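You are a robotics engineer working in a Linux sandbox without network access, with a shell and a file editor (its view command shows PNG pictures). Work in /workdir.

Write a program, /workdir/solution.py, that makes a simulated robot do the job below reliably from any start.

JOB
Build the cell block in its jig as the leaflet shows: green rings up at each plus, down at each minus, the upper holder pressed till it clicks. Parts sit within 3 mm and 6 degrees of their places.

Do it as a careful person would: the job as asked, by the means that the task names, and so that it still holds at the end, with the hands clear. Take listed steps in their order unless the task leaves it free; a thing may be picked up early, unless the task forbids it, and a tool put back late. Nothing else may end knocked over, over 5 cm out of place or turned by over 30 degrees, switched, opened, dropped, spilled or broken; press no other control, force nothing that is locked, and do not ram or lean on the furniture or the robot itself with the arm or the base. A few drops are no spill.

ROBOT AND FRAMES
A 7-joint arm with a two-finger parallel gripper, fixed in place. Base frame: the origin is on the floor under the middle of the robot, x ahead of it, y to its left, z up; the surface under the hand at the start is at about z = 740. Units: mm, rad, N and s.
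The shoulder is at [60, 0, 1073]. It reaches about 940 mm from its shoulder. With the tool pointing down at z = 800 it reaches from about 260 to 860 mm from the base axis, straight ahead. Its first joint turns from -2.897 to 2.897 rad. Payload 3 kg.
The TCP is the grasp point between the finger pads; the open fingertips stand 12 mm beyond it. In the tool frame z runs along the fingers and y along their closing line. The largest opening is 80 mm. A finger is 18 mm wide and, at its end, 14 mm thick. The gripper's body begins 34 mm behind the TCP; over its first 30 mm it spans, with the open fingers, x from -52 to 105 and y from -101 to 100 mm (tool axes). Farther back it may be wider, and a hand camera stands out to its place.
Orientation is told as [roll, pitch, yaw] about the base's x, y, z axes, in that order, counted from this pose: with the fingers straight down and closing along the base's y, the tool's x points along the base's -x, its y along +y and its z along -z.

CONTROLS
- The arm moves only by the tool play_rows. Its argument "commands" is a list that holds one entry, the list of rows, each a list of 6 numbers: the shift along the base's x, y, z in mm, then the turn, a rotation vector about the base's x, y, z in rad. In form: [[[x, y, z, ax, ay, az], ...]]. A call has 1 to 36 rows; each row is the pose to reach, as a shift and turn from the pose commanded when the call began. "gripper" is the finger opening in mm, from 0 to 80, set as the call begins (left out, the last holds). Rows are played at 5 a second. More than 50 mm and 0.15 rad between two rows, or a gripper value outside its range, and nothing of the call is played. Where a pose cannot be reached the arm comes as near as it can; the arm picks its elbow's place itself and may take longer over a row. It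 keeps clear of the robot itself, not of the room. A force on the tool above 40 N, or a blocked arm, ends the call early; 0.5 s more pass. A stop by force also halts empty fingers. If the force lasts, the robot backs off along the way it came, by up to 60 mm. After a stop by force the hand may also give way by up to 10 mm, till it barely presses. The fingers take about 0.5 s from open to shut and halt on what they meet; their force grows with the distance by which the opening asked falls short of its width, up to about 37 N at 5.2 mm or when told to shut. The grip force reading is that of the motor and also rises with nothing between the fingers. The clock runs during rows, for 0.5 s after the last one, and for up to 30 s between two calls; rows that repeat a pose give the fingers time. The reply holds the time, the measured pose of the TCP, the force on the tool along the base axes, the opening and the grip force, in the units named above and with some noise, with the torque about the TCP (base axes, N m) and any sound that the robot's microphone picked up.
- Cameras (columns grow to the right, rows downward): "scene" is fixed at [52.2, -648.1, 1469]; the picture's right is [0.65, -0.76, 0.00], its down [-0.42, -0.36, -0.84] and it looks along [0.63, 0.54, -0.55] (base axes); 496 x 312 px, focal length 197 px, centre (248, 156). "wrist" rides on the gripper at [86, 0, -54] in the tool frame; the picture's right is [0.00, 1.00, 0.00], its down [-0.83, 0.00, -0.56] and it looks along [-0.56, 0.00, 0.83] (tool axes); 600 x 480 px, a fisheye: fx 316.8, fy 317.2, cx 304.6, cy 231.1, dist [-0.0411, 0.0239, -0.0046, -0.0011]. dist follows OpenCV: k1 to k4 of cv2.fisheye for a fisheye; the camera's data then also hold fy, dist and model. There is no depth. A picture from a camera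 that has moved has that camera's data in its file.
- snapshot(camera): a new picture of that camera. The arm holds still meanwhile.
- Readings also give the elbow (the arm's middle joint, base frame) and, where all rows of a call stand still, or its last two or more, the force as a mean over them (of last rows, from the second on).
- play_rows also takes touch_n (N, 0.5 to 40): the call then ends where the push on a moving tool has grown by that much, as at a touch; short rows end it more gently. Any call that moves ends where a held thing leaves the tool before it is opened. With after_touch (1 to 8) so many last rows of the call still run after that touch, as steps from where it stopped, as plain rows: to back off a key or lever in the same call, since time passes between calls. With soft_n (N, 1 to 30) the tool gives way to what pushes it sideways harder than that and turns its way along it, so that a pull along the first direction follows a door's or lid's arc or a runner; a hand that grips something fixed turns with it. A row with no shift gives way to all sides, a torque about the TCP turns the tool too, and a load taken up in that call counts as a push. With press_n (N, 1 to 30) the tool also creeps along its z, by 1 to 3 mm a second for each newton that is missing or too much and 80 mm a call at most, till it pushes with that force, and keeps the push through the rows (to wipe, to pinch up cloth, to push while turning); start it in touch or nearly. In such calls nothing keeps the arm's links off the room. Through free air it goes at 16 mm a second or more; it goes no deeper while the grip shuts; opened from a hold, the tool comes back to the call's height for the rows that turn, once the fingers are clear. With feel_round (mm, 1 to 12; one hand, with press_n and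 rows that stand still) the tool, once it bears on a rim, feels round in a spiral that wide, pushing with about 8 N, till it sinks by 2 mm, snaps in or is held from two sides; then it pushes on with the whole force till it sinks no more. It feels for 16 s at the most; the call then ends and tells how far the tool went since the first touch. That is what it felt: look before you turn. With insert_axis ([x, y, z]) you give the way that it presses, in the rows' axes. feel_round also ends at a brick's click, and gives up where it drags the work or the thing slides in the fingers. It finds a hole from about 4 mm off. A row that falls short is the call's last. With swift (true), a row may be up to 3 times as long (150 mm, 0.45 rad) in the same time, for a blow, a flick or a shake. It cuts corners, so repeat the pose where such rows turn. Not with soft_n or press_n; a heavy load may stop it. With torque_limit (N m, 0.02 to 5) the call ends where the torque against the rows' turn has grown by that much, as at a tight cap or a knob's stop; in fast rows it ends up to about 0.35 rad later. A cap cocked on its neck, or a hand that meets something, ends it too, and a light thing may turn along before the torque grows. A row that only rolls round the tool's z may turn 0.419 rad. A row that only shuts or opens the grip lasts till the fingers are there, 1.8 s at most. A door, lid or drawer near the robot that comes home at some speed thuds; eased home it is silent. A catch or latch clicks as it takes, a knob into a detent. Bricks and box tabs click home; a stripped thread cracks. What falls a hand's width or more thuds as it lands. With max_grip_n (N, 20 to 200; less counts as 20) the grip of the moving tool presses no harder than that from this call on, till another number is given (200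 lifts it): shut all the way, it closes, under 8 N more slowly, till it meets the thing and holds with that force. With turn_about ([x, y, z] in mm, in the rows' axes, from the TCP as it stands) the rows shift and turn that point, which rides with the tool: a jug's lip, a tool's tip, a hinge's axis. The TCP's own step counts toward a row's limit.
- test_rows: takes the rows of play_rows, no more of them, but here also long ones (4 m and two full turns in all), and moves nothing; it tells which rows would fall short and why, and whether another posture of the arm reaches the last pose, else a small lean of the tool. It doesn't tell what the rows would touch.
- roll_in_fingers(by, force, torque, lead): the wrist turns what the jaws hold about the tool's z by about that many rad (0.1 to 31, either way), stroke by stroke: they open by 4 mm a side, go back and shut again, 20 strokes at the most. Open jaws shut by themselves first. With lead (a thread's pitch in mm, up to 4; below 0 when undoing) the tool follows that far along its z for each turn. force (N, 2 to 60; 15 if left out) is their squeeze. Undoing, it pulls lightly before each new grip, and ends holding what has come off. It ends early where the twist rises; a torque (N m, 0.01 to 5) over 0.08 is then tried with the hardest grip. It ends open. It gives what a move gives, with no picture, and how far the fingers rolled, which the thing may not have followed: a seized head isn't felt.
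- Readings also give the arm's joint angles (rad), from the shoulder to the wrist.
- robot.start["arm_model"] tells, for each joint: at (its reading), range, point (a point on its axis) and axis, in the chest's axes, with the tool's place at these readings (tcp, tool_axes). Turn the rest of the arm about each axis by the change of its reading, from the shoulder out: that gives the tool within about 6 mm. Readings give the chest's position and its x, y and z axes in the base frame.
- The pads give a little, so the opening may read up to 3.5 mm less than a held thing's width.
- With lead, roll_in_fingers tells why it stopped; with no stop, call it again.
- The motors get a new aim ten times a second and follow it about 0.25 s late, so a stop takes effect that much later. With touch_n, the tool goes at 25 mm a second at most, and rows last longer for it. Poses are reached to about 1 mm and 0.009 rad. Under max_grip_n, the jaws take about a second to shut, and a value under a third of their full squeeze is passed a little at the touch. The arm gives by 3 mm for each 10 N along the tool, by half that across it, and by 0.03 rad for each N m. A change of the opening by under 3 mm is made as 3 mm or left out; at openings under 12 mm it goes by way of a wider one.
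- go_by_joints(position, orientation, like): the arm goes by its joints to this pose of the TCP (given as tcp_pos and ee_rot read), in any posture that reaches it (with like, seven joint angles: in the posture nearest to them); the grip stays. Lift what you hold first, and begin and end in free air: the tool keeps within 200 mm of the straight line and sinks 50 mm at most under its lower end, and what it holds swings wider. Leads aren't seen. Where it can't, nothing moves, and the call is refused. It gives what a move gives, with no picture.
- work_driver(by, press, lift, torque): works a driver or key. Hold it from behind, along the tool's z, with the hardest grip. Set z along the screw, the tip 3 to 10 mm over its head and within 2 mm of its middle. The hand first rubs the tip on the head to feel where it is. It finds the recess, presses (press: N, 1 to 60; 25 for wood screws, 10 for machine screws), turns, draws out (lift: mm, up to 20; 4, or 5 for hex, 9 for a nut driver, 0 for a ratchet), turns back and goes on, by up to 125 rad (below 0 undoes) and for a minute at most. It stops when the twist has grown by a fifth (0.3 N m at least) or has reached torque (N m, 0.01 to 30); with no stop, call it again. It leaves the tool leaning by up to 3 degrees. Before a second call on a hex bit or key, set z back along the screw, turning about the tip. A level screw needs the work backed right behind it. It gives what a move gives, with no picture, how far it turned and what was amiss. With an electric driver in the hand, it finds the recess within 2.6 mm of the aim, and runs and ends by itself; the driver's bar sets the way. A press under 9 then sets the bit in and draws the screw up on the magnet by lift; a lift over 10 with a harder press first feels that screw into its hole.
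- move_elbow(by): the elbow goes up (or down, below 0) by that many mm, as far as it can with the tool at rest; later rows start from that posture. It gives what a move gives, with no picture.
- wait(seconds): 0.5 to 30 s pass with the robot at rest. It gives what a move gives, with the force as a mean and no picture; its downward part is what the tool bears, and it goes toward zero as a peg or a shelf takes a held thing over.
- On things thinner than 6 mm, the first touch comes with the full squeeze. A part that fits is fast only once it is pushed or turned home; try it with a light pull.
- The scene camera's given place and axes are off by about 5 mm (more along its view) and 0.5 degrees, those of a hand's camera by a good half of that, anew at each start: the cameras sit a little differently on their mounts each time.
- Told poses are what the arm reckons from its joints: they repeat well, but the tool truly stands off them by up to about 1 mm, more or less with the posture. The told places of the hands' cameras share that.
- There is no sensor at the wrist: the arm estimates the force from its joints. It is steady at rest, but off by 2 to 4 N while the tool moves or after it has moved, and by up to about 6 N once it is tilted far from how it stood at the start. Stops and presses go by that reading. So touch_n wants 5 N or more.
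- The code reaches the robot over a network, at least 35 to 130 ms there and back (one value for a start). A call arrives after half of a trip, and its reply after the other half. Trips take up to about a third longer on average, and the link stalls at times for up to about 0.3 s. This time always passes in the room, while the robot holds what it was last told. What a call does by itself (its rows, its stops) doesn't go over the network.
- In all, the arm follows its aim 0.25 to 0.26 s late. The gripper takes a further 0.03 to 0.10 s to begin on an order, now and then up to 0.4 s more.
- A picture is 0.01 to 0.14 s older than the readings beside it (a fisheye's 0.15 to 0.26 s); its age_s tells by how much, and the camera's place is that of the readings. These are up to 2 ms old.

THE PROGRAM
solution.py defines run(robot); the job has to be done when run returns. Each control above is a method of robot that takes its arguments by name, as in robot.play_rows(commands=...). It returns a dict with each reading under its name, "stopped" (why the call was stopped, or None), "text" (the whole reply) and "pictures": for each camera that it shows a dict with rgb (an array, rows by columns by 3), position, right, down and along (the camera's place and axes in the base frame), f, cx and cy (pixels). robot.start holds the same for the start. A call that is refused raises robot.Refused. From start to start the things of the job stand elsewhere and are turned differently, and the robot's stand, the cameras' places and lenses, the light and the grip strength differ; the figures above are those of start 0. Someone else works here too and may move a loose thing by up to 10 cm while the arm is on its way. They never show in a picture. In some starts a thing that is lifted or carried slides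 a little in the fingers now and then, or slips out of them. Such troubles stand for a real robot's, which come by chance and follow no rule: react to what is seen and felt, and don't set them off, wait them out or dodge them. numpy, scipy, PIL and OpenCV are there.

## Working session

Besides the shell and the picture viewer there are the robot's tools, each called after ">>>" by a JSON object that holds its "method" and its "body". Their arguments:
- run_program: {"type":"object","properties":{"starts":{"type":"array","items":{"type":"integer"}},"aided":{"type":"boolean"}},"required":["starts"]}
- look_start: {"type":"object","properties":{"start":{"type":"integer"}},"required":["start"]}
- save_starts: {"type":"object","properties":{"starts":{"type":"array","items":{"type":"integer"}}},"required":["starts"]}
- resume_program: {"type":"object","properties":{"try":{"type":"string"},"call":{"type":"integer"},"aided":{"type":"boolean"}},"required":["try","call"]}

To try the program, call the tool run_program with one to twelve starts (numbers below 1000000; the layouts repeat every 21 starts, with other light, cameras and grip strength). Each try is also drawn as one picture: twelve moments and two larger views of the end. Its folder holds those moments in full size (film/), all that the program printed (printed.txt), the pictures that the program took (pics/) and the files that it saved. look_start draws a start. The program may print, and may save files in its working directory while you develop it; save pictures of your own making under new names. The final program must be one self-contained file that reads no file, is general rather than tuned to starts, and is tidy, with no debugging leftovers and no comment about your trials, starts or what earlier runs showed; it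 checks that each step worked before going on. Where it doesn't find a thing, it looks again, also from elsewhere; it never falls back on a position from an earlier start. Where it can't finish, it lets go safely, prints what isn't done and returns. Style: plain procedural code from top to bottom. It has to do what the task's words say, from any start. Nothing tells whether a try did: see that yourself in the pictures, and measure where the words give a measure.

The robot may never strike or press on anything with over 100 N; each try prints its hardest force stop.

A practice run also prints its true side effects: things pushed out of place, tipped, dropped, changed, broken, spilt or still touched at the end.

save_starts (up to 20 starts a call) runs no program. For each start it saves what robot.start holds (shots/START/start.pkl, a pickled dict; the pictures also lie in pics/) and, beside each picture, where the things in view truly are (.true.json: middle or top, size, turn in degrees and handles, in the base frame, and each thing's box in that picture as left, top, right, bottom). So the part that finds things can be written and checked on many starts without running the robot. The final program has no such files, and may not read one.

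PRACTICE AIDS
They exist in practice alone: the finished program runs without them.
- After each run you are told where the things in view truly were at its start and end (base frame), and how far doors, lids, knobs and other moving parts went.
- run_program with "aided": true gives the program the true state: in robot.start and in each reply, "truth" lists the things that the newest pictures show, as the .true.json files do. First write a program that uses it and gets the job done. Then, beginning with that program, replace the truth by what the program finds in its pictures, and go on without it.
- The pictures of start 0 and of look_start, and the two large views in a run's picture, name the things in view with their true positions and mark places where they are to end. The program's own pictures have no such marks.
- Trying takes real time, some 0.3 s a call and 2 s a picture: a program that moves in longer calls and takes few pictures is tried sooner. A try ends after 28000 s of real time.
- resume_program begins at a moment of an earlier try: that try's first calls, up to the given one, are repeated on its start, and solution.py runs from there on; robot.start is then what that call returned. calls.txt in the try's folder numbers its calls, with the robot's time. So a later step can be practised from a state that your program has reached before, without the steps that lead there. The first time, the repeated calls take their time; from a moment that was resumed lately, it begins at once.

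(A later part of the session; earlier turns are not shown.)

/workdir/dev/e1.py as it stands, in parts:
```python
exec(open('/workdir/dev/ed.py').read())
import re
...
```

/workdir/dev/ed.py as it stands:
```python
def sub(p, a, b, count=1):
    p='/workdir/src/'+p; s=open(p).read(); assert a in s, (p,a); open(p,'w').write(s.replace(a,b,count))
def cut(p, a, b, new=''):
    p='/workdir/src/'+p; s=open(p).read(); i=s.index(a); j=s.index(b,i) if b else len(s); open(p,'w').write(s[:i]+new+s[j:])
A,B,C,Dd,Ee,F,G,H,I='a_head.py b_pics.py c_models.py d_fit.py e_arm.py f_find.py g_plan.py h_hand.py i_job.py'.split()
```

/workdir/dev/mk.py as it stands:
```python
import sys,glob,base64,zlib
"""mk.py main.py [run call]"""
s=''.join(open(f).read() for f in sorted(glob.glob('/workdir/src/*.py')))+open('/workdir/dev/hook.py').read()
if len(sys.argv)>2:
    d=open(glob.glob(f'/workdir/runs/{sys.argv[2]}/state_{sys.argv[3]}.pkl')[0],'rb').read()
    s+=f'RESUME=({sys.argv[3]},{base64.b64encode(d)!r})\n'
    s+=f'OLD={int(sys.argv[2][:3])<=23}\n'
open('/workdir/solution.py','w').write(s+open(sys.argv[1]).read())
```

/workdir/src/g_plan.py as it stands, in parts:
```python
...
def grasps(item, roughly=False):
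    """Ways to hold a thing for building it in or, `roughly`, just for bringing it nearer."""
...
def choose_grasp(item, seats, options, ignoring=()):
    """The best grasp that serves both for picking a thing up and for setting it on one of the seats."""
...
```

```bash
cd /workdir && cat src/h_hand.py
```

```text
# ---------------------------------------------------------------- picking and placing

# For each kind, heights over its seat: where it hovers for a last look, and where it may first touch.
HOVER = {'lower holder': 30, 'cell': 85, 'board': 90, 'upper holder': 35, 'plate': 30}
ENTRY = {'lower holder': 8, 'cell': 13.5, 'board': 70.5, 'upper holder': 10, 'plate': 3}


def locate(item, views):
    """Measure a thing where it is expected."""
    T, share = refit_loose(item, views)
    debug('locate', item['kind'], T[:3, 3] - item['pose'][:3, 3], round(share, 2))
    if share < 0.4:
        raise Trouble(f"the {item['kind']} is not where it was")
    item['pose'] = T


def locate_from_above(item, views):
    """Edge-on the board looks like the mat, so from above it can only be followed by its stand."""
    if item['kind'] != 'board' or not end_up(item):
        locate(item, views)
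    elif in_its_stand(item):
        offset = inv(S['stand']['pose']) @ item['pose']
        locate(S['stand'], views)
        item['pose'] = S['stand']['pose'] @ offset


def ring_shows(cell, views):
    """Whether the upper end of a standing cell has the green ring."""
    circle = [(x, y, 35 * end_up(cell)) for x, y in disc(7.5)['outline']]
    return colour_share(views, move(cell['pose'], circle), RING) > 0.4


def pick(item, hold):
    """Take two last looks at a thing, come at it along the fingers and grip it."""
    T = tool_on(item, hold)
    S['tried'].append(T)
    yaw, *lean = angles_of(T)
    over, ready, points = within_reach(facing(T[:3, 3], yaw, 150, 8, lean)), backed(T, 45), obstacles(T[:3, 3])
    while over[2, 3] < CRUISE and any(clearance(U, hold['opening'], points) < 10
                                      for U in leg(over, raised(ready, over[2, 3] - ready[2, 3]), 15) + [over]):
        over = raised(over, 15)
    views = [look_from(over, gripper=float(hold['opening']))]
    locate_from_above(item, views)
    ready = backed(tool_on(item, hold), 45)
    glide(raised(ready, max(0, over[2, 3] - ready[2, 3])), ready, pace=20)
    views.append(look())
    locate_from_above(item, views[1:])
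    locate_from_above(item, views)
    if item['kind'] == 'cell' and end_up(item) == (-1 if ring_shows(item, views) else 1):
        raise Trouble('the cell stands the other way up')
    T = tool_on(item, hold)
    glide(backed(T, 25), touch_n=12)
    settle(backed(T, 25), 0.4)
    if item['kind'] == 'board' and not end_up(item):
        push_down(backed(T, -4), 6)
        S['aim'] = S['tool']
    else:
        glide(T, pace=5, touch_n=12)
    close_on(item, hold)


def close_on(item, hold):
    """Shut the fingers. They centre and square the thing, so only errors along their faces remain."""
    error = as_step(inv(tool_on(item, hold)) @ S['tool'])
    grip = inv(nudge(error * (1, 0, 1, 0, 1, 0))) @ hold['grip']
    width = fingers(0, max_grip_n=hold.get('force', 200))
    debug('pick', item['kind'], error, 'width', width, S['reading']['gripper_force'])
    if not max(0.2, hold['width'] - 4) < width < hold['widest']:
        raise Trouble(f"the fingers missed the {item['kind']}")
    S['held'] = item
    item.update(hold=hold, grip=grip, pose=S['tool'] @ grip)


def lift():
    glide(raised(S['aim'], 25), pace=8)


def over_the_block(item, view):
    """The board's lit edge is as pale as the mat; over the jig, though, any green will do for it."""
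    if item['kind'] != 'board':
        return view
    return dict(view, label=np.where(view['label'] == MAT, PCB, view['label']))


def board_overhang(board, view, height):
    """How much farther toward the camera than expected the held board's green runs, at this height on it."""
    grip, x = board['grip'], np.arange(40, 105, 0.25)
    lines = [[(np.sign(grip[0, 0]) * u, v, height) for u in x] for v in np.arange(-4.5, 4.6, 0.5)]
    pixels = project(move(inv(camera_of(view)) @ view['tool'] @ grip, lines)).astype(np.float32)
    r, g, b = cv2.split(cv2.remap(view['rgb'], pixels, None, cv2.INTER_LINEAR))
    green = ((g - np.maximum(r, b)) / (g + 20)).max(0) > 0.12
    return x[np.cumsum(green - 0.7).argmax()] - 76.9


def measure_board(board, view):
    """Edge-on, the held board shows just how it stands sideways and where it ends; tells whether it hangs true."""
    grip = board['grip']
    board['pose'] = view['tool'] @ grip
    T, _ = fit(board, [over_the_block(board, view)], [0, 1, 0, 0.25, 0, 0.25], nearby(board), (5, 3, 2), inv(grip))
    board['grip'] = inv(view['tool']) @ T
    overhang = board_overhang(board, view, 0)
    debug('board', as_step(board['grip'] @ inv(grip)), 'overhang', overhang)
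    board['grip'] = pose((np.clip(overhang, -8, 8), 0, 0)) @ board['grip']
    return abs(overhang) < 2.5


def measure_grip(item, view):
    """Find how the held thing sits in the fingers: as it was gripped, unless it has clearly slid or swung."""
    item['pose'] = view['tool'] @ item['grip']
    pivot, others, view = inv(item['grip']), nearby(item), over_the_block(item, view)
    trials = [(0, 0, [0.2, 1, 0, 0.6, 0.2, 0.6], 0.0), (0, 0, [0.4, 1, 2, 0.6, 5, 0.6], 0.06)]
    trials += [(slide, swing, [0.4, 1, 3, 0.6, 5, 0.6], 0.12)
               for slide, swing in [(4 * k, 0) for k in range(5)] + [(0, a) for a in (-16, -8, 8, 16)]]
    fits = []
    for slide, swing, spread, penalty in trials:
        start = raised(view['tool'] @ pose(rotation=turn('y', swing)) @ item['grip'], -slide)
        reaches = (10, 6, 3, 2) if penalty else (5, 3, 2)
        T, share = fit(thing(item['kind'], start), [view], spread, others, reaches, pivot)
        fits.append((share - penalty, T))
    share, T = max(fits, key=lambda result: result[0])
    debug('grip', as_step(inv(view['tool']) @ T @ pivot), [round(float(f[0]), 2) for f in fits])
    if share < 0.3:
        raise Trouble(f"the {item['kind']} is not in the fingers as it should be")
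    item['pose'], item['grip'] = T, inv(view['tool']) @ T


def measure_base(base, view):
    """Where the view shows the thing that is built on. Its place is noted; its height is known and stays."""
    cells = known('cell', placed=True) if base['kind'] == 'lower holder' else []
    # The upper holder hides all but one end of the block and the jig, which does not tell how they are turned.
    hidden = S['held'] is not None and S['held']['kind'] == 'upper holder'
    T, share = refit(base, [view], 1.0, 0.5, (6, 4, 3, 2), cells + [S['jig']] * hidden, may_turn=not hidden)
    debug('base', as_step(inv(base['pose']) @ T), round(share, 2))
    if share < 0.3:
        raise Trouble(f"the {base['kind']} is not where it was")
    if not hidden:
        change = levelled(T, base['pose'][2, 3]) @ inv(base['pose'])
        for member in [base] + cells:
            member['pose'] = change @ member['pose']
    return T


def push_down(goal, force, pace=2):
    """Go down toward a pose until the push reaches this force; returns the height that is left."""
    follow(leg(S['aim'], goal, pace) + [goal] * 2, touch_n=force)
    return S['tool'][2, 3] - goal[2, 3]


def thread_board(board, goal):
    """Enter the board between the posts: one corner, that against its post, then the other. Tells whether it is in."""
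    grip = board['grip']
    side, seat = np.sign(grip[0, 0]), raised(goal, -board['hold']['drop']) @ grip

    def held_at(shift, height, tilt):
        tipped = turned(np.eye(4), turn('y', side * tilt), np.array([side * 77, 0, 0]))
        return seat @ pose((side * shift, 0, height)) @ tipped @ inv(grip)

    glide(held_at(-2, 73.5, 3), held_at(-2, 65.5, 3), pace=1.5)
    for shift in (1.4, 2.4, 3.4):
        glide(held_at(shift, 65.5, 3), held_at(shift, 65.5, 1.5), held_at(shift, 65, 0), held_at(0, 64, 0), pace=1.5)
        debug('threaded', shift, as_step(inv(S['aim']) @ S['tool']), S['reading']['contact_force'])
        if S['tool'][2, 3] < S['aim'][2, 3] + 2:
            return True
    return False


def ease_on(goal):
    """Push the upper holder onto the cells, going along wherever its lead-ins steer it; tells whether it is on."""
    for _ in range(4):
        left = push_down(raised(goal, -2), 14) - 2
        debug('down', as_step(inv(goal) @ S['tool']), S['reading']['contact_force'])
        if not 5.5 < left < 8.2:
            break
        goal = pose((S['tool'] - goal)[:3, 3] * (1.2, 1.2, 0)) @ goal
        glide(raised(goal, left + 1.5))
    return left < 7


def lower(item, goal, slack):
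    """Lower a held thing into its seat; tells whether it is in, or for a shallow seat within `slack` of that."""
    kind = item['kind']
    if kind == 'upper holder':
        return ease_on(goal)
    if kind == 'board' and not thread_board(item, goal):
        return False
    left = push_down(raised(goal, -1), 9) - 1
    debug('down', as_step(inv(goal) @ S['tool']), S['reading']['contact_force'])
    if kind == 'board':
        overhang = board_overhang(item, look(), 54)
        debug('overhang', overhang)
        return left < 4 and abs(overhang) < 4
    # Feeling round would swing a cell that is held by its very end, and with a plate it would drag the block.
    if item['hold']['drop'] or kind == 'plate':
        return left < slack
    if left > 4:
        follow([S['aim']] * 4, press_n=9, feel_round=3, insert_axis=[0, 0, -1])
        S['aim'] = S['tool']
        debug('felt', as_step(inv(goal) @ S['tool']), [l for l in S['reading']['text'].split('\n') if 'touch' in l])
    return S['tool'][2, 3] < goal[2, 3] + 4


def let_go():
    """Open the fingers a little and draw them off."""
    item, S['held'] = S['held'], None
    fingers(max(item.pop('hold')['width'] + 6, 12))
    lift()


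def hover_over(item, base, seats):
    """Carry the held thing over the one of its seats (poses on the thing `base`) that suits the hand best."""
    _, seat = best_seat(item['hold'], [base['pose'] @ seat for seat in seats], obstacles(base['pose'][:3, 3], item))
    travel(raised(seat, HOVER[item['kind']]) @ inv(item['grip']))
    return inv(base['pose']) @ seat


def insert(item, base, seats):
    """Line the held thing up with its seat by sight, and lower it in; where it catches, try a little to the side."""
    kind, seat = item['kind'], hover_over(item, base, seats)
    for k, aside in enumerate(((0, 0), (0, 0), (0, -0.9), (0, 0.9), (-0.9, 0), (0.9, 0),
                               (-0.8, -0.8), (0.8, 0.8), (-0.8, 0.8), (0.8, -0.8))):
        view = look()
        if kind != 'board':
            measure_grip(item, view)
        elif not measure_board(item, view):
            regrip_board(item)
            seat = hover_over(item, base, seats)
            continue
        under = measure_base(base, view)
        if kind in ('upper holder', 'plate'):
            # The play of the layers adds up, so the upper ones keep toward the middle of the jig.
            under = under @ pose((0, np.clip(move(inv(under), S['jig']['pose'][:3, 3])[1] / 2, -0.8, 0.8), 0))
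        T = under @ pose((*aside, 0)) @ seat @ inv(item['grip'])
        glide(raised(T, HOVER[kind]), pace=12)
        if not follow(leg(S['aim'], raised(T, ENTRY[kind] + 3), 5), touch_n=12):
            settle(raised(T, ENTRY[kind] + 3))
            debug('settled', as_step(inv(raised(T, ENTRY[kind] + 3)) @ S['tool']), S['reading']['contact_force'])
            if lower(item, raised(T, item['hold']['drop']), min(1.2 + 0.25 * k, 2.3)):
                item['pose'] = base['pose'] @ seat
                return
        glide(raised(S['aim'], T[2, 3] + HOVER[kind] - S['aim'][2, 3]), pace=8)
    raise Trouble(f'the {kind} would not go in')


def land(item, seats, force=8):
    """Carry the held thing to one of these poses on the mat, and lower it till it bears."""
    cost, seat = best_seat(dict(item['hold'], drop=0), seats, obstacles(seats[0][:3, 3], item))
    if cost == np.inf:
        raise Trouble(f"there is no way to put the {item['kind']} down")
    travel(raised(seat, 40) @ inv(item['grip']))
    if item['kind'] == 'cell':
        measure_grip(item, look())
    T = seat @ inv(item['grip'])
    glide(raised(T, 40), pace=12, touch_n=12)
    if not follow(leg(S['aim'], raised(T, 15), 5), touch_n=12):
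        settle(raised(T, 15), 0.4)
    push_down(raised(T, -force / 4), force, 1.5)
    debug('landed', as_step(inv(T) @ S['tool']), S['reading']['contact_force'])
    if np.linalg.norm((S['tool'] - T)[:3, 3]) > 14:
        raise Trouble(f"the {item['kind']} could not be put down")
    item['pose'] = seat


def across_the_block():
    """The poses in which the board lies flat on the cells and juts out over an end of the block."""
    block = known('lower holder', placed=True)[0]['pose']
    return [block @ flat(0, 0, 0, yaw) @ flat(37, 0, 75.5, 90) @ pose(rotation=turn('x', 90)) for yaw in (0, 180)]


def take_by_its_faces(board):
    """Lay the board, pinched by its edges, across the block; then scoop it up from the side by its upper edge."""
    land(board, across_the_block())
    let_go()
    glide(raised(S['aim'], 50))
    locate(board, [look()])
    board['pose'] = board['pose'] @ pose(rotation=turn('x', -25))
    hold = min((grasp(thing('board', np.eye(4)), (0, 0, 58), yaw, 0, 1.6) for yaw in (0, 180)),
               key=lambda hold: abs(angles_of(tool_on(board, hold))[0] - 45))
    T = tool_on(board, hold)
    travel(backed(T, 45), gripper=70.0)
    settle(S['aim'], 0.5)
    glide(T, pace=5, touch_n=12)
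    for opening in (55, 40, 25, 12):
        fingers(opening)
    close_on(board, hold)
    lift()


def regrip_board(board):
    """Stand the held board on the mat, which squares it, and take it anew: from straight above, by its middle."""
    land(board, on_the_mat(board, 1), 12)
    hold = max(grasps(board), key=lambda hold: tool_on(board, hold)[:3, 1] @ S['aim'][:3, 1])
    fingers(12)
    S['held'] = None
    glide(tool_on(board, hold), pace=8)
    settle(tool_on(board, hold), 0.4)
    close_on(board, hold)
    lift()


def on_the_mat(item, sign):
    """The poses in which a thing can be left at a free spot; `sign` tells which end is up, or is 0 to lay it down."""
    tilts, roll = [90 - 90 * sign], 0 if sign else uphill(item)
    if item['kind'] == 'cell' and end_up(item) and not sign:
        # A standing cell cannot be laid flat, but from this slant it falls over.
        tilts = [90 - 50 * end_up(item)]
    if item['kind'] == 'lower holder' and not end_up(item):
        # On its side the holder leans on its posts; it rights itself once it is most of the way up.
        tilts = [15, 30] if sign else [111]
    if upturned_plate(item):
        # Likewise a plate that is held by an edge falls on its face.
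        tilts, roll = [65], uphill(item)
    rests = [pose(rotation=turn('XZ', [tilt, roll])) for tilt in tilts]
    x, y, z = free_spot(item)
    return [flat(x, y, z - move(rest, cloud(item['kind']))[:, 2].min(), yaw) @ rest
            for rest in rests for yaw in range(0, 360, 15)]


def ready_to_stand(item, sign):
    """The poses in which a lying thing can be laid down so that the hand can then stand it up."""
    upright, laid = on_the_mat(item, sign), [thing(item['kind'], T) for T in on_the_mat(item, 0)]
    for most in (25, np.inf):
        poses = [copy['pose'] for copy in laid if choose_grasp(
            copy, upright, [hold for hold in grasps(copy, roughly=True) if hold['cost'] < most], [item])]
        if poses:
            return poses
    raise Trouble(f"there is no room to stand the {item['kind']} up")


def rake_in(item):
    """Draw a thing from beyond the fingers' reach with an empty caddy, and put the caddy back."""
    middle = item['pose'][:3, 3]
    shift = polar(min(radius(middle) - 60, 820), bearing(middle), middle[2]) - middle
    caddy, hold, seats = choose_rake(item, shift)
    home = levelled(caddy['pose'], TABLE)
    for cell in cells_in(caddy):
        move_aside(cell, on_the_mat(cell, end_up(cell)))
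    debug('rake', item['kind'], desc(item['pose']), desc(tool_on(caddy, hold)), len(seats))
    pick(caddy, hold)
    lift()
    try:
        land(caddy, seats)
        debug('raking', desc(caddy['pose']), desc(S['tool']), look() and S['reading']['contact_force'])
        follow(leg(S['aim'], pose(shift) @ S['aim'], 4))
        debug('raked', desc(S['tool']), look() and S['reading']['contact_force'])
    finally:
        if S['held'] is caddy:
            lift()
            land(caddy, [home])
            let_go()


def drag_into_the_open(item):
    """The last resort for a thing that cannot be gripped where it lies. The bench has to be surveyed anew after it."""
    T, shift = (None, None) if item['kind'] == 'cell' and end_up(item) else choose_drag(item)
    if T is None and radius(item['pose'][:3, 3]) > 840:
        rake_in(item)
        raise Trouble(f"the {item['kind']} was out of reach and has been raked in")
    if T is None:
        raise Trouble(f"there is no way to get at the {item['kind']}")
    debug('drag', item['kind'], desc(T), shift)
    travel(raised(T, 45), gripper=0.0)
    if upturned_plate(item):
        glide(T, pose(shift) @ T, pace=5, touch_n=12)
    else:
        push_down(raised(T, -6), 6, 5)
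        follow(leg(S['aim'], pose(shift) @ S['aim'], 5), press_n=6, insert_axis=[0, 0, -1])
        S['aim'] = S['tool']
    debug('dragged', desc(S['tool']), S['reading']['contact_force'])
    raise Trouble(f"the {item['kind']} could not be gripped and has been dragged into the open")


def parts_in_the_way(item, seats):
    """The loose parts that have to go before the hand can get at a thing."""
    parts = [part for kind in PARTS if kind != 'board' for part in known(kind, placed=False) if part is not item]
    parts.sort(key=lambda part: np.linalg.norm(part['pose'][:3, 3] - item['pose'][:3, 3]))
    for count in range(6):
        hold = choose_grasp(item, seats, grasps(item, roughly=True), parts[:count])
        if hold is not None:
            return [part for part in parts[:count]
                    if clearance(tool_on(item, hold), hold['opening'], move(part['pose'], cloud(part['kind']))) < 2]
    return []


def move_aside(item, seats):
    hold = choose_grasp(item, seats, grasps(item, roughly=True))
    if hold is None:
        drag_into_the_open(item)
    debug('nearer', item['kind'], item['pose'][:3, 3], angles_of(tool_on(item, hold)), as_step(hold['skew'])[3:], seats[0][:3, 3])
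    pick(item, hold)
    lift()
    land(item, seats)
    let_go()


def make_room(item, sign):
    for part in parts_in_the_way(item, on_the_mat(item, sign)):
        move_aside(part, on_the_mat(part, end_up(part)))


def bring_nearer(item, sign):
    """Move a thing that is too far off, hemmed in, lying or upside down to where it can be gripped properly."""
    if end_up(item) == -sign or upturned_plate(item):
        make_room(item, 0)
        move_aside(item, on_the_mat(item, 0))
        raise Trouble(f"a {item['kind']} was the wrong way up and has been tipped over")
    if end_up(item) == 0 and choose_grasp(item, on_the_mat(item, sign), grasps(item, roughly=True)) is None:
        make_room(item, 0)
        move_aside(item, ready_to_stand(item, sign))
    make_room(item, sign)
    move_aside(item, on_the_mat(item, sign))
    if item['kind'] == 'lower holder':
        item['pose'] = levelled(item['pose'], TABLE)
```

```bash
cd /workdir && cat src/i_job.py; cat dev/final.py dev/m_one.py dev/main.py
```

```text
# ---------------------------------------------------------------- the job

def leaflet_steps(signs):
    """What is built in, in order: a name, the kind of part, what it goes on, its poses there, and a cell's sign."""
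    steps = [('lower holder', 'lower holder', 'jig', [flat(0, 0, 1.8, yaw) for yaw in (0, 180)], 1)]
    for sign, mark in ((1, 'plus'), (-1, 'minus')):
        steps += [(f'{mark} cell in the {row} row, column {column + 1}', 'cell', 'lower holder',
                   [flat(COLUMNS[column], v, 36.9, yaw) @ pose(rotation=turn('x', 90 - 90 * sign))
                    for yaw in range(0, 360, 15)], sign)
                  for row, v in (('far', 17.5), ('near', -17.5)) for column in range(6) if signs[column] == sign]
    steps += [('board', 'board', 'lower holder', [flat(0, 0, 2, yaw) for yaw in (0, 180)], 1),
              ('upper holder', 'upper holder', 'lower holder', [flat(0, 0, 62.6, yaw) for yaw in (0, 180)], 1)]
    return steps + [(f'nickel plate {k + 1}', 'plate', 'upper holder', [flat(u, 0, 11.7, yaw) for yaw in (0, 180)], 1)
                    for k, u in enumerate(POCKETS)]


def inspect_board(board):
    """Look at one face of the board from two sides, and measure its upper edge and its stand."""
    middle = move(board['pose'], (0, 0, 25))
    yaw = bearing(middle) + wrap(yaw_of(board['pose']) + 90 - bearing(middle), 180)
    views = [look_from(within_reach(facing(middle, yaw + side, 230, 35))) for side in (-30, 30)]
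    locate(board, views)
    height = TABLE + 7.5 * (board['pose'][2, 3] > TABLE + 4)
    if in_its_stand(board):
        fits = [refit(thing('stand', board['pose'] @ pose((u, 0, -7.5))), views, reaches=(12, 6, 3, 2))
                for u in (0, -15, 15, -30, 30)]
        S['stand']['pose'], _ = max(fits, key=lambda result: result[1])
    T, _ = fit(board, views, [2, 2, 0.3, 1.5, 0, 1], nearby(board), (5, 3, 2))
    debug('inspect', as_step(inv(board['pose']) @ T), as_step(inv(T) @ S['stand']['pose']))
    board['pose'] = levelled(T @ pose((0, 0, 60)), height)


def choose_part(kind, seats, sign):
    """A loose part for these seats and the grasp for it. The farthest part that will do goes first."""
    parts = sorted(known(kind, placed=False), key=lambda item: -radius(item['pose'][:3, 3]))
    if not parts:
        raise Trouble(f'no {kind} was found')
    for item in parts:
        if end_up(item) == sign:
            if kind == 'board':
                inspect_board(item)
            hold = choose_grasp(item, seats, grasps(item))
            if hold is not None:
                return item, hold
    # A cell that stands the other way up is turned over only if it is not needed as it is.
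    spare = [item for item in parts if end_up(item) != -sign or kind == 'plate'
             or kind == 'cell' and sum(end_up(other) == -sign for other in known(kind)) > PARTS[kind] / 2]
    if not spare:
        raise Trouble(f'no {kind} for this place was found')
    item = min(spare, key=lambda item: (-sign * end_up(item), radius(item['pose'][:3, 3])))
    if kind != 'board':
        bring_nearer(item, sign)
        return None, None
    hold = choose_grasp(item, on_the_mat(item, 1) if end_up(item) else across_the_block(), grasps(item, roughly=True))
    propped = abs(item['pose'][2, 1]) < 0.975
    if not end_up(item) and (hold is None or propped and choose_drag(item)[0] is not None):
        drag_into_the_open(item)
    return item, hold


def clicked():
    return bool(S['heard'] & {'snap', 'click'})


def press_home(holder):
    """Press on the upper holder with the shut fingers, keeping it in the middle of the block, till it clicks.

    If it does not, its pose is left as it was seen, so that it can be taken off again.
    """
    glide(raised(S['aim'], 25))
    seen, share = refit(thing(holder['kind'], raised(holder['pose'], 4)), [look()], 2.0, 3.0)
    debug('resting', seen[:3, 3] - holder['pose'][:3, 3], round(share, 2))
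    if share < 0.4:
        raise Trouble('the upper holder does not sit on the cells')
    if seen[2, 3] > holder['pose'][2, 3] + 8.5:
        holder['pose'] = seen
        return
    middle = tool_pose(move(holder['pose'], (0, 0, 23.7)), angles_of(S['aim'])[0])
    T = pose((seen - holder['pose'])[:3, 3] * (1, 1, 0)) @ middle
    fingers(0)
    glide(raised(T, 10), pace=8, touch_n=12)
    settle(raised(T, 10), 0.4)
    rest = S['reading']['contact_force'][2]
    for height in range(3, -14, -2):
        stopped = follow([raised(T, height)] * 3)
        push = S['reading']['contact_force'][2] - rest
        debug('press', height, (S['tool'] - middle)[:3, 3], S['reading']['contact_force'])
        if stopped or clicked() or push > 30:
            break
        if push > 3:
            T = pose((middle - S['tool'])[:3, 3] * (0.7, 0.7, 0)) @ T
    for pace in (2, 5):
        if not clicked():
            glide(raised(T, 10))
            push_down(raised(T, -20), 38, pace)
            debug('hard press', (S['tool'] - middle)[:3, 3], S['reading']['contact_force'])
    glide(raised(middle, 15), pace=8)
    if not clicked():
        holder['pose'] = seen


def sits(item, views):
    """Whether the views show a thing where it belongs. If so, it counts as built in."""
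    T, share = refit(item, [over_the_block(item, view) for view in views], rise=2.0)
    off = T[:3, 3] - item['pose'][:3, 3]
    debug('placed', off, as_step(inv(item['pose']) @ T)[3:], round(share, 2))
    if share > 0.4 and np.linalg.norm(off[:2]) < 3 and abs(off[2]) < 4:
        item['placed'] = True
        if item['kind'].endswith('holder'):
            yaw = yaw_of(S['jig']['pose'])
            item['pose'] = flat(*T[:2, 3], item['pose'][2, 3], yaw + wrap(yaw_of(T) - yaw, 180))
    return 'placed' in item


def inspect_block(holder):
    """Look straight down on the block, and measure where it stands."""
    middle = np.r_[holder['pose'][:2, 3], TABLE + 82]
    yaw = bearing(middle) + 30 + wrap(yaw_of(holder['pose']) - bearing(middle) - 30, 180)
    view = look_from(facing(middle, yaw, 170, 25), gripper=80.0)
    measure_base(holder, view)
    S['jig']['pose'], _ = refit(S['jig'], [view], 1.0, 0.3, (5, 3, 2), may_turn=False)
    return view


def confirm(item, base):
    """Check by sight, if need be from several sides, that a thing sits where it was put."""
    glide(raised(S['aim'], 25))
    views, middle, seat = [look()], item['pose'][:3, 3], inv(base['pose']) @ item['pose']
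    if sits(item, views):
        return
    views += [inspect_block(base)] + look_round(middle)
    item['pose'] = base['pose'] @ seat
    if not sits(item, views):
        raise Trouble(f"the {item['kind']} does not sit in its place")


def build_in(kind, base_kind, seats, sign):
    base = known(base_kind, placed=True)[0]
    straighten_arm()
    if kind in ('upper holder', 'plate'):
        inspect_block(base)
    for _ in range(2):
        item, hold = choose_part(kind, [base['pose'] @ seat for seat in seats], sign)
        if hold is not None:
            break
    else:
        raise Trouble(f'the {kind} cannot be gripped')
    debug('PART', kind, item['pose'][:3, 3], angles_of(tool_on(item, hold)), inv(hold['grip'])[:3, 3])
    for _ in range(3):
        pick(item, hold)
        lift()
        if kind == 'board' and not end_up(item):
            take_by_its_faces(item)
        if kind == 'board' and not hold['drop']:
            regrip_board(item)
        S['heard'] = set()
        insert(item, base, seats)
        let_go()
        if kind == 'upper holder' and not clicked():
            press_home(item)
        if kind != 'upper holder' or clicked():
            return confirm(item, base)
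        print('The upper holder has not clicked; it is taken off and set on again.')
    raise Trouble('the upper holder does not click')


def clear_hand():
    """After a step went wrong: put down what is still held, and raise the hand."""
    item = S['held']
    if item is not None and S['reading']['opening'] > max(0.2, item['hold']['width'] - 4):
        try:
            glide(above(S['aim']), pace=12)
            item['pose'] = S['aim'] @ item['grip']
            land(item, on_the_mat(item, end_up(item)))
        except Trouble:
            if S['held'] is not None:
                push_down(raised(S['aim'], TABLE - S['aim'][2, 3]), 8, 5)
    S['held'] = None
    fingers(min(80, max(S['reading']['opening'] + 8, 14)))
    follow(leg(S['aim'], above(S['aim']), 12))
    follow(leg(S['aim'], tool_pose(polar(560, bearing(S['aim'][:3, 3]), 980), angles_of(S['aim'])[0]), 25))


def prepare(robot):
    """Find the jig, calibrate on it and survey the bench; returns the steps to do."""
    S.update(robot=robot, held=None, heard=set(), tried=[], surveys=-1)
    note(robot.start)
    S['aim'] = S['tool']
    learn_camera(robot.start['pictures']['wrist'], S['tool'])
    jig = S['jig'] = find_jig(make_view(robot.start['pictures']['wrist'], robot.start['opening']))
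    straighten_arm()
    steps = leaflet_steps(read_marks(jig, calibrate(jig)))
    jig['placed'], S['things'] = True, [jig]
    take_stock()
    return steps


def look_in_seat(kind, base_kind, seats):
    """Look for a missing part in its seat, and tell whether it is there. Elsewhere on the block it counts as loose."""
    item = thing(kind, known(base_kind, placed=True)[0]['pose'] @ seats[0])
    middle, block = item['pose'][:3, 3], S['jig']['pose'][:3, 3]
    S['things'] = [other for other in S['things']
                   if 'placed' in other or other['kind'] != kind or np.linalg.norm(other['pose'][:3, 3] - middle) > 10]
    if not missing(kind):
        return False
    views = look_round(middle)
    if kind != 'upper holder' and sits(item, views):
        S['things'].append(item)
        return True
    if kind == 'cell':
        add_cells_in_the_block(views)
    on_top = [(move(S['jig']['pose'], (u, 0, 85)), block[2] + 72) for u in (0, -60, 60)]
    for point, floor in [(middle + (0, 0, 8), move(item['pose'], cloud(kind))[:, 2].min())] + on_top:
        if missing(kind):
            add_stray(kind, views, point, floor)
    return False


def do_step(name, kind, base_kind, seats, sign):
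    """Do one step; after a mishap, take stock anew and try again."""
    for attempt in range(12):
        try:
            if attempt:
                clear_hand()
                take_stock()
                if look_in_seat(kind, base_kind, seats):
                    return
                for cell in known('cell', placed=False):
                    if within(S['jig'], cell['pose'][:3, 3], (90, 40)):
                        move_aside(cell, on_the_mat(cell, end_up(cell)))
                debug(checkpoint('stock'))
            debug('STEP', name)
            return build_in(kind, base_kind, seats, sign)
        except (Trouble, S['robot'].Refused) as trouble:
            print(f'{name}: {trouble}')
    raise Trouble(f'gave up on the {name}')


def run(robot):
    steps = [('whole block',)]
    try:
        steps = prepare(robot)
        while steps:
            debug(checkpoint(steps=steps))
            do_step(*steps[0])
            steps.pop(0)
        print('The cell block is built.')
    except (Trouble, robot.Refused) as trouble:
        print(f'Stopped: {trouble}. Not done:', '; '.join(step[0] for step in steps))
    try:
        clear_hand()
    except (Trouble, robot.Refused) as trouble:
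        print(f'The hand could not be cleared: {trouble}')
"""final.py [out]: the build without debug lines"""
import glob,re,ast,sys,builtins
s='\n\n'.join(open(f).read().strip('\n')+'\n' for f in sorted(glob.glob('/workdir/src/*.py')))
s=''.join(l for l in s.splitlines(True) if not l.lstrip().startswith('debug('))
s=re.sub(r'\n{4,}','\n\n\n',s)
tree=ast.parse(s)
loads={n.id for n in ast.walk(tree) if isinstance(n,ast.Name) and isinstance(n.ctx,ast.Load)}
top=set()
for n in tree.body:
    if isinstance(n,(ast.FunctionDef,ast.ClassDef)): top.add(n.name)
    elif isinstance(n,(ast.Import,ast.ImportFrom)): top|={a.asname or a.name for a in n.names}
    elif isinstance(n,ast.Assign): top|={m.id for t in n.targets for m in ast.walk(t) if isinstance(m,ast.Name)}
print('unused top:',top-loads-{'run'})
for f in tree.body:
    if isinstance(f,ast.FunctionDef):
        st={n.id for n in ast.walk(f) if isinstance(n,ast.Name) and isinstance(n.ctx,ast.Store)}|{a.arg for n in ast.walk(f) if isinstance(n,ast.arguments) for a in n.args+([n.vararg] if n.vararg else [])+([n.kwarg] if n.kwarg else [])}|{n.name for n in ast.walk(f) if isinstance(n,(ast.FunctionDef,ast.ExceptHandler)) and n is not f and n.name}
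        ld={n.id for n in ast.walk(f) if isinstance(n,ast.Name) and isinstance(n.ctx,ast.Load)}
        if st-ld-{'_'}: print('unused in',f.name,st-ld-{'_'})
        if ld-st-top-set(dir(builtins)): print('UNDEFINED in',f.name,ld-st-top-set(dir(builtins)))
        if st&top: print('shadow in',f.name,st&top)
for i,l in enumerate(s.split('\n'),1):
    if len(l)>120: print('long',i,len(l))
print(len(s.split('\n')),'lines', 'debug' in s, 'desc(' in s)
open(sys.argv[1] if len(sys.argv)>1 else '/workdir/solution.py','w').write(s)
_run, _prepare = run, prepare
def prepare(robot):
    if RESUME:
        restore(robot); S.setdefault('heard',set()); S.setdefault('tried',[]); return S['steps']
    return _prepare(Proxy(robot))
def run(robot):
    import sys, io
    out=sys.stdout; log=open('full.txt','w')
    class Tee:
        def write(s,t):
            log.write(t); log.flush()
        def flush(s): pass
    sys.stdout=Tee()
    try: _run(robot); debug('END', S['reading']['t'])
    finally:
        sys.stdout=out; dump()
        lines=open('full.txt').read().split('\n')
        print('\n'.join(l[:150] for l in lines if l and not l.startswith(('[','chest','stopped in')))[-500:])
NSTEPS=1
_prep1=prepare
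def prepare(robot):
    return _prep1(robot)[:NSTEPS]
_run, _prepare = run, prepare
def prepare(robot):
    if RESUME:
        restore(robot); S.setdefault('heard',set()); S.setdefault('tried',[]); return S['steps']
    return _prepare(Proxy(robot))
def run(robot):
    import sys, io
    out=sys.stdout; log=open('full.txt','w')
    class Tee:
        def write(s,t):
            log.write(t); log.flush()
        def flush(s): pass
    sys.stdout=Tee()
    try: _run(robot); debug('END', S['reading']['t'])
    finally:
        sys.stdout=out; dump()
        lines=open('full.txt').read().split('\n')
        print('\n'.join(l[:150] for l in lines if l and not l.startswith(('[','chest','stopped in')))[-500:])
```

```bash
cd /workdir && cat src/f_find.py; ls runs/060_start99 | head -50
```

```text
# ---------------------------------------------------------------- finding the things

def find_jig(view):
    views = [view]
    start = bearing(S['tool'][:3, 3])
    for azimuth in (0, -35, 35, None):
        for _, x, y, yaw in search(views, 'jig', polar(450, start / 2, 0), 550, 0.55):
            T, share = fit(thing('jig', flat(x, y, TABLE + 8.2, yaw)), views[-1:], [8, 8, 0, 0, 0, 4])
            if share > 0.35:
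                return thing('jig', T)
        if azimuth is not None:
            views.append(look_from(tool_pose(polar(480, azimuth, 1040), azimuth)))
    raise Trouble('the jig was not found')


def camera_shift(views):
    """How far the camera is off its told place, as the black tips of the open fingers show it."""
    black = np.mean([classify(view['rgb']) == BLACK for view in views], 0) > 0.7
    _, blobs = cv2.connectedComponents(black.astype(np.uint8))
    across, offsets = np.zeros((3, 3)), np.zeros(3)
    for side in BOTH:
        tip = np.array([3.0, side * 43.32, 0.85])
        u, v = project(move(inv(S['mount']), tip)).astype(int)
        sight = S['mount'][:3, :3] @ unit(S['rays'][blobs == np.median(blobs[v - 9:v + 10, u - 9:u + 10])].mean(0))
        across += np.eye(3) - np.outer(sight, sight)
        offsets += (np.eye(3) - np.outer(sight, sight)) @ (tip - S['mount'][:3, 3])
    return np.linalg.solve(across, offsets)


def calibrate(jig):
    """Look at the jig from several sides, and solve for its pose and the camera's true mount."""
    middle, ahead = jig['pose'][:3, 3], yaw_of(jig['pose']) + 90
    views = [look_from(facing(middle, ahead + yaw, distance, slant))
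             for yaw, distance, slant in ((-80, 270, 22), (0, 330, 30), (0, 250, 0), (90, 270, 22), (170, 270, 15))]
    S['mount error'] = np.r_[camera_shift(views), 0, 0, 0]
    jig['pose'], share = fit(jig, views, [8, 8, 0.2, 0.15, 0.15, 3], reaches=(8, 5, 3, 2, 2),
                             mount_spread=[0.1, 0.05, 0.1, 0.7, 0.7, 0.7])
    if share < 0.5:
        raise Trouble('the jig could not be measured')
    return views


def read_marks(jig, views):
    """The sign of each column: 1 where the jig's strip has a red plus, else -1."""
    cross = np.array([(0, 0, 0), (3, 0, 0), (-3, 0, 0), (0, 3, 0), (0, -3, 0)])
    shares = [colour_share(views, move(jig['pose'], cross + (u, MARKS_AT, 0)), RED) for u in COLUMNS]
    debug('marks', np.array(shares))
    return [1 if share > max(shares) / 2 else -1 for share in shares]


def survey(jig):
    """Pictures of the whole bench, from other places each time."""
    straighten_arm()
    S['surveys'] += 1
    inner, aside = ((470, 0), (410, 8), (440, -8))[S['surveys'] % 3]
    stops = [(inner, a) for a in (40, 11, -18, -47)] + [(720, a) for a in (-50, -29, -8, 13, 34)]
    views = []
    for distance, azimuth in stops:
        azimuth += bearing(jig['pose'][:3, 3]) + aside
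        views.append(look_from(tool_pose(polar(distance, azimuth, 1020), azimuth)))
    return views


def known(kind, placed=None):
    return [item for item in S['things'] if item['kind'] == kind and placed in (None, 'placed' in item)]


def alike(kind):
    """The known things that have a part's colour."""
    return known(kind) + known('jig') * (kind == 'plate')


def nearby(item, distance=170):
    """The other things that may hide this one."""
    return [other for other in S['things'] if other is not item and other['kind'] != 'leaflet'
            and np.linalg.norm(other['pose'][:2, 3] - item['pose'][:2, 3]) < distance]


def best_views(views, point, count=3):
    """The views that show a point, and what is around it, from nearest by."""
    around = point + 40 * np.array([(0, 0, 0), (1, 0, 0), (-1, 0, 0), (0, 1, 0), (0, -1, 0)])
    costs = []
    for view in views:
        hidden = labels_at(view, project(move(inv(camera_of(view)), around))) == HIDDEN
        costs.append(np.inf if hidden[0] else np.linalg.norm(camera_of(view)[:3, 3] - point) + 100 * hidden.sum())
    return [views[k] for k in np.argsort(costs)[:count] if costs[k] < np.inf]


def blot_out(view, items):
    """The view with these things blotted out."""
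    label = view['label'].copy()
    for item in items:
        points = move(inv(camera_of(view)) @ item['pose'], 1.1 * cloud(item['kind']))
        if points[:, 2].min() > 20:
            cv2.fillConvexPoly(label, cv2.convexHull(np.rint(project(points)).astype(np.int32)), HIDDEN)
    return dict(view, label=label)


def end_up(item):
    """1 for a thing the right way up, -1 for one upside down, 0 for one on its side or a leaning cell or board."""
    up = item['pose'][2, 2]
    return int(np.sign(up)) if abs(up) > (0.97 if item['kind'] in ('cell', 'board') else 0.7) else 0


def upturned_plate(item):
    return item['kind'] == 'plate' and end_up(item) != 1


def uphill(item):
    """The turn about a tilted thing's own z that takes its steepest way up into its y."""
    return np.degrees(np.arctan2(*item['pose'][2, :2]))


def within(item, point, half_sizes):
    """Whether, seen from above, a point lies in a rectangle round a thing's middle."""
    return (abs(move(inv(item['pose']), point)[:2]) < half_sizes).all()


def cells_in(caddy):
    return [cell for cell in known('cell') if within(caddy, cell['pose'][:3, 3], (66, 43))]


def in_its_stand(board):
    near = [np.linalg.norm((board['pose'] - stand['pose'])[:2, 3]) < 35 for stand in known('stand')]
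    return end_up(board) and any(near)


def refit(item, views, shift=4.0, rise=0.6, reaches=(8, 5, 3, 2), joined=(), may_turn=True, may_tilt=False):
    """Fit a thing that rests on something: it is free to shift and turn, but as a rule hardly to rise, nor to tilt."""
    spin = 0 if not may_turn or (item['kind'] == 'cell' and end_up(item)) else shift
    return fit(item, views, [shift, shift, rise, 6 * may_tilt, 6 * may_tilt, spin], nearby(item), reaches,
               pose(rotation=item['pose'][:3, :3].T), joined=joined)


def band_share(cell, views):
    """How well the white band shows at that end of a cell which is taken for plus."""
    sights = [unit(move(inv(cell), camera_of(view)[:3, 3]) * (1, 1, 0)) for view in views]
    return sum(colour_share([view], move(cell, 10.3 * sight + [(0, 0, z) for z in (27, 28.6, 30)]), GREY) / len(views)
               for view, sight in zip(views, sights))


def tab_down(plate):
    """A slanting plate looks alike either way up. It is upturned if its tab then just reaches the mat."""
    upturned = plate @ pose(rotation=turn('x', 180 * (plate[2, 2] > 0)))
    return upturned if abs(move(upturned, [(7, 0, 20), (-7, 0, 20)])[:, 2].min() - TABLE) < 5 else plate


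def refit_loose(item, views):
    """Fit a loose thing. If it fits poorly as it is, it may have come to lie on something else."""
    kind, lying = item['kind'], end_up(item) == 0
    askew = 0.04 < abs(item['pose'][2, 2]) < 0.997
    T, share = refit(item, views, rise=3.0 if askew else 0.6, may_tilt=askew)
    if share < 0.65 and (lying or kind not in ('cell', 'board', 'stand')):
        propped, better = max((refit(thing(kind, raised(item['pose'], height)), views, 5.0, 5.0, (12, 8, 5, 3, 2),
                                     may_tilt=True) for height in (0, 10, 22)), key=lambda result: result[1])
        if better > max(0.5, share + 0.15) and move(propped, cloud(kind))[:, 2].min() > TABLE - 3:
            debug('propped', kind, desc(propped), share, better)
            T, share = propped, better - 0.1
    return T, share


def body_pose(kind, point, views, floor):
    """By random trials, the pose near a point in which a part's body keeps to its colour and ends where that ends."""
    colour, _, half = BODIES[kind]
    maps = [dict(view, label=np.sqrt(cv2.GaussianBlur(((view['label'] & colour) > 0) + 0.3 * (view['label'] == HIDDEN),
                                                      (0, 0), 3))) for view in views]
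    probes = np.array(list(product(*(np.r_[np.linspace(5 - h, h - 5, 5), -h - 9, h + 9] if h else [0] for h in half))))
    inside = (abs(probes) <= half).all(1)
    weight = np.where(inside, 1 / inside.sum(), -0.5 / (~inside).sum())
    random, middles, turns = np.random.default_rng(0), point[None], Rotation.identity(1)
    for shift, swing in ((25, 2), (12, 0.4), (6, 0.15), (3, 0.07), (1.5, 0.03)):
        chosen = random.integers(len(middles), size=5000)
        middles = middles[chosen] + random.normal(0, shift, (5000, 3))
        turns = Rotation.from_rotvec(random.normal(0, swing, (5000, 3))) * turns[chosen]
        points = middles[:, None] + probes @ turns.inv().as_matrix()
        score = sum(labels_at(view, project(move(inv(camera_of(view)), points))) @ weight for view in maps)
        best = np.argsort(-score * (points[:, inside, 2].min(1) > floor - 3))[:40]
        middles, turns = middles[best], turns[best]
    return pose(middles[0], turns[0].as_matrix())


def add_if_new(kind, T, confirmed):
    apart = 15 if kind == 'cell' else 25
    if confirmed and all(np.linalg.norm(T[:3, 3] - other['pose'][:3, 3]) > apart for other in known(kind)):
        S['things'].append(thing(kind, tab_down(T) if kind == 'plate' else T))


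def add_stray(kind, views, point, floor=TABLE):
    """Add the part that lies, leans or stands near this point, above the level `floor`, if its outline confirms it."""
    masked = [blot_out(view, [item for item in alike(kind) if item['pose'][2, 3] > floor - 10]) for view in views]
    body, middle = body_pose(kind, point, best_views(masked, point, 5), floor), pose((0, 0, BODIES[kind][1]))
    showing = best_views(views, body[:3, 3])
    for reaches in ((12, 8, 5, 3, 2), (5, 3, 2)):
        fits = [refit(thing(kind, body @ pose((0, 0, z), turn('x', flip)) @ inv(middle)), showing, 4.0, 4.0, reaches,
                      may_tilt=True) for flip in (0, 180) for z in (-7, 0, 7)]
        T, share = max(fits, key=lambda result: result[1] + 0.3 * (kind == 'cell') * band_share(result[0], showing))
        body = T @ middle
    debug('stray', point, kind, desc(T), [round(float(s), 2) for U, s in fits])
    # With so much grey about, a plate has to match well, and on the block to lie about level.
    likely = share > 0.42 if kind != 'plate' else share > 0.65 and (floor == TABLE or abs(T[2, 2]) > 0.75)
    add_if_new(kind, T, likely and move(T, cloud(kind))[:, 2].min() > floor - 5)


def add_cells_in_the_block(views):
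    """Add the cells that have fallen upright into a socket, or between four sockets."""
    holder = known('lower holder', placed=True)[0]['pose']
    places = [(u, v, 36.9) for u, v in SOCKETS] + [(u - 12.25, 0, 50.3) for u in COLUMNS[1:]]
    for place, flip in product(places, (0, 180)):
        T, share = refit(thing('cell', holder @ pose(place, turn('x', flip))), views, 2.0, reaches=(5, 3, 2))
        add_if_new('cell', T, share > 0.6 and missing('cell'))


def guesses(pattern, x, y, yaw):
    """The poses that a match of a pattern stands for."""
    if pattern.endswith('end'):
        in_caddy = any(within(caddy, (x, y, TABLE), (66, 43)) for caddy in known('caddy'))
        return [pose((x, y, TABLE + 35 + 6 * in_caddy), turn('x', 0 if pattern == 'plus end' else 180))]
    if pattern == 'lying holder':
        return [flat(x, y, TABLE + 32, yaw + a) @ pose((0, v, 0), turn('x', 105)) for a in (0, 180) for v in (0, 12)]
    if pattern == 'lying board':
        return [flat(x, y, TABLE + 3, yaw + a) @ pose((0, 33, 0), turn('x', 90)) for a in (0, 180)]
    if pattern == 'stand':
        return [flat(x, y, TABLE + 7.5, yaw) @ pose((u, v, 0)) for u in (0, -20, 20) for v in (-17, 0, 17)]
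    return [flat(x, y, TABLE, yaw)]


def places_of(pattern, views, least):
    """Where a pattern matches anywhere on the bench but in the leaflet's pictures, best first."""
    found = search(views, pattern, polar(600, bearing(S['jig']['pose'][:3, 3]) - 8, 0), 640, least)
    pages = [thing('leaflet', levelled(leaflet['pose'], TABLE) @ pose((0, 215, 0))) for leaflet in known('leaflet')]
    return [(x, y, yaw) for _, x, y, yaw in found
            if radius((x, y)) < 1000 and not any(within(page, (x, y, TABLE), (210, 200)) for page in pages)]


def missing(kind):
    return dict(PARTS, caddy=2)[kind] - len(known(kind))


def add_things(kind, pattern, views, least, least_share=0.4):
    """Add the missing things of a kind that match a pattern and whose outline confirms it."""
    # The block's place is left out, and for the grey plates all of the grey jig.
    left_out = (115, 58) if kind == 'plate' else (80, 32)
    if not missing(kind):
        return
    for x, y, yaw in places_of(pattern, views, least)[:missing(kind) + 8]:
        if missing(kind) and not within(S['jig'], (x, y, TABLE), left_out):
            poses = guesses(pattern, x, y, yaw)
            showing = best_views(views, poses[0][:3, 3])
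            T, share = max((refit_loose(thing(kind, T), showing) for T in poses), key=lambda result: result[1])
            add_if_new(kind, T, share > least_share)


def take_stock():
    """Survey the bench and list anew all that is not yet built in."""
    jig = S['jig']
    views = S['survey'] = survey(jig)
    S['things'] = [item for item in S['things'] if 'placed' in item]
    S['things'] += [thing('leaflet', flat(x, y, TABLE, yaw) @ pose(rotation=turn('x', -30))) for _, x, y, yaw
                    in search(views, 'leaflet', polar(850, bearing(jig['pose'][:3, 3]) - 5, 0), 200, 0.6)[:1]]
    add_things('caddy', 'caddy', views, 0.4)
    add_things('cell', 'plus end', views, 0.42)
    add_things('cell', 'minus end', views, 0.6)
    add_things('upper holder', 'upper holder', views, 0.4)
    add_things('lower holder', 'lower holder', views, 0.4)
    add_things('lower holder', 'lying holder', views, 0.3)
    add_things('plate', 'plate', views, 0.4, 0.75)
    # In its stand the board shows little of itself; unless it lies somewhere, a faint match will do.
    for pattern, least_share in (('stand', 0.45), ('lying board', 0.4), ('stand', 0.2)):
        add_things('board', pattern, views, 0.3, least_share)
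    for board in filter(end_up, known('board', placed=False)):
        S['stand'] = thing('stand', raised(board['pose'], -7.5))
    S['things'] += [S['stand']] if 'stand' in S else []
    # Wherever the colour of a missing part is not accounted for, the hand takes a closer look.
    for kind in filter(missing, PARTS):
        masked = [blot_out(view, alike(kind)) for view in views]
        for x, y, _ in places_of(f'stray {kind}', masked, 0.3)[:missing(kind) + 1]:
            point = np.array([x, y, TABLE + 25])
            if missing(kind):
                add_stray(kind, look_round(point) + views, point)
    add_things('plate', 'plate', views, 0.4, 0.55)


def free_spot(without):
    """A place on the bare mat, in easy reach and far from the other things and from the bench's front edge."""
    jig = S['jig']['pose']
    middle = bearing(jig[:3, 3])
    around = np.array([(x, y, 0) for x in range(-100, 101, 25) for y in range(-100, 101, 25)])

    def merit(spot):
        room = np.linalg.norm(obstacles(spot, without)[:, :2] - spot[:2], axis=1).min(initial=170)
        bare = colour_share(best_views(S['survey'], spot, 1) or S['survey'], spot + around, MAT)
        forward = max(0, -60 - move(inv(jig), spot)[1])
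        return room + 200 * bare - forward / 2 - abs(radius(spot) - 560) / 5 - abs(bearing(spot) - middle) / 2

    return max((polar(r, middle + a, TABLE) for r in range(440, 681, 40) for a in range(-42, 43, 6)), key=merit)
calls.txt
film
film.png
full.txt
log.pkl
pics
printed.txt
solution.py
state_117.pkl
state_140.pkl
state_161.pkl
state_182.pkl
state_205.pkl
state_245.pkl
state_266.pkl
state_287.pkl
state_30.pkl
state_312.pkl
state_332.pkl
state_379.pkl
state_425.pkl
state_475.pkl
state_51.pkl
state_526.pkl
state_572.pkl
state_623.pkl
state_670.pkl
state_708.pkl
state_72.pkl
state_753.pkl
state_798.pkl
state_846.pkl
state_96.pkl
```

```bash
cd /workdir && cat > /tmp/e.py <<'EOF'
exec(open('/workdir/dev/ed.py').read())
sub(H,"""        poses = [copy['pose'] for copy in laid if choose_grasp(
            copy, upright, [hold for hold in grasps(copy, roughly=True) if hold['cost'] < most], [item])]
        if poses:
""","""        poses = []
        for copy in laid:
            if choose_grasp(copy, upright, [hold for hold in grasps(copy, True) if hold['cost'] < most], [item]):
                poses.append(copy['pose'])
        if poses:
""")
EOF
python /tmp/e.py && python dev/mk.py dev/m_one.py 060_start99 425 && grep -n "STEP\|slipped\|: the\|nearer" runs/060_start99/full.txt | sed -n 10,40p | cut -c1-200
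```

```text
106:[218 p48] >> stopped in row 13: the held thing left the tool; the command {'heard': 'thud'} [658.0, -243.0, 919.8]
107:minus cell in the far row, column 4: the cell slipped out of the fingers
110:[245 p60] STEP minus cell in the far row, column 4
122:[266 p64] STEP minus cell in the far row, column 6
134:[287 p68] STEP minus cell in the near row, column 2
146:[312 p72] STEP minus cell in the near row, column 4
158:[332 p76] STEP minus cell in the near row, column 6
159:[332 p76] nearer cell [532.69 -83.32 750.89] [65.1 -0.   0. ] [0. 0. 0.] [697.55 -55.93 750.26]
166:[347 p79] nearer cell [697.55 -55.93 750.26] [-75.    35.74   9.58] [-0. -0.  0.] [697.55 -55.93 775.  ]
169:minus cell in the near row, column 6: the cell is not where it was
172:[379 p93] STEP minus cell in the near row, column 6
173:[379 p93] nearer cell [767.17 -81.75 751.  ] [-65.36  -0.    -0.  ] [ 0.  0. -0.] [697.55 -55.93 750.27]
182:minus cell in the near row, column 6: the cell could not be gripped and has been dragged into the open
185:[425 p108] STEP minus cell in the near row, column 6
186:[425 p108] nearer cell [689.4  -14.87 751.4 ] [30.2 -0.  -0. ] [ 0.  0. -0.] [697.55 -55.93 750.26]
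195:minus cell in the near row, column 6: the cell could not be gripped and has been dragged into the open
198:[475 p123] STEP minus cell in the near row, column 6
199:[475 p123] nearer cell [693.23 -26.8  750.87] [29.78 -0.   -0.  ] [0. 0. 0.] [697.55 -55.93 750.27]
208:minus cell in the near row, column 6: the cell could not be gripped and has been dragged into the open
211:[526 p138] STEP minus cell in the near row, column 6
212:[526 p138] nearer cell [686.54 -14.3  751.33] [29.94 -0.    0.  ] [ 0.  0. -0.] [697.55 -55.93 750.29]
222:minus cell in the near row, column 6: the cell could not be gripped and has been dragged into the open
225:[572 p153] STEP minus cell in the near row, column 6
226:[572 p153] nearer cell [689.39 -20.94 750.71] [ 30.5    7.11 -12.06] [ 0. -0.  0.] [697.55 -55.93 750.29]
237:minus cell in the near row, column 6: the cell could not be gripped and has been dragged into the open
241:[623 p168] STEP minus cell in the near row, column 6
242:[623 p168] nearer cell [691.13 -31.07 750.92] [30.45  0.    0.  ] [0. 0. 0.] [697.55 -55.93 750.28]
251:minus cell in the near row, column 6: the cell could not be gripped and has been dragged into the open
254:[670 p183] STEP minus cell in the near row, column 6
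255:[670 p183] nearer cell [697.18 -44.57 750.49] [29.99 -0.   -0.  ] [0. 0. 0.] [697.55 -55.93 750.26]
260:[681 p185] >> stopped in row 7: the held thing left the tool; the commande {'heard': 'thud, thud'} [722.5, -33.4, 920.3]
```

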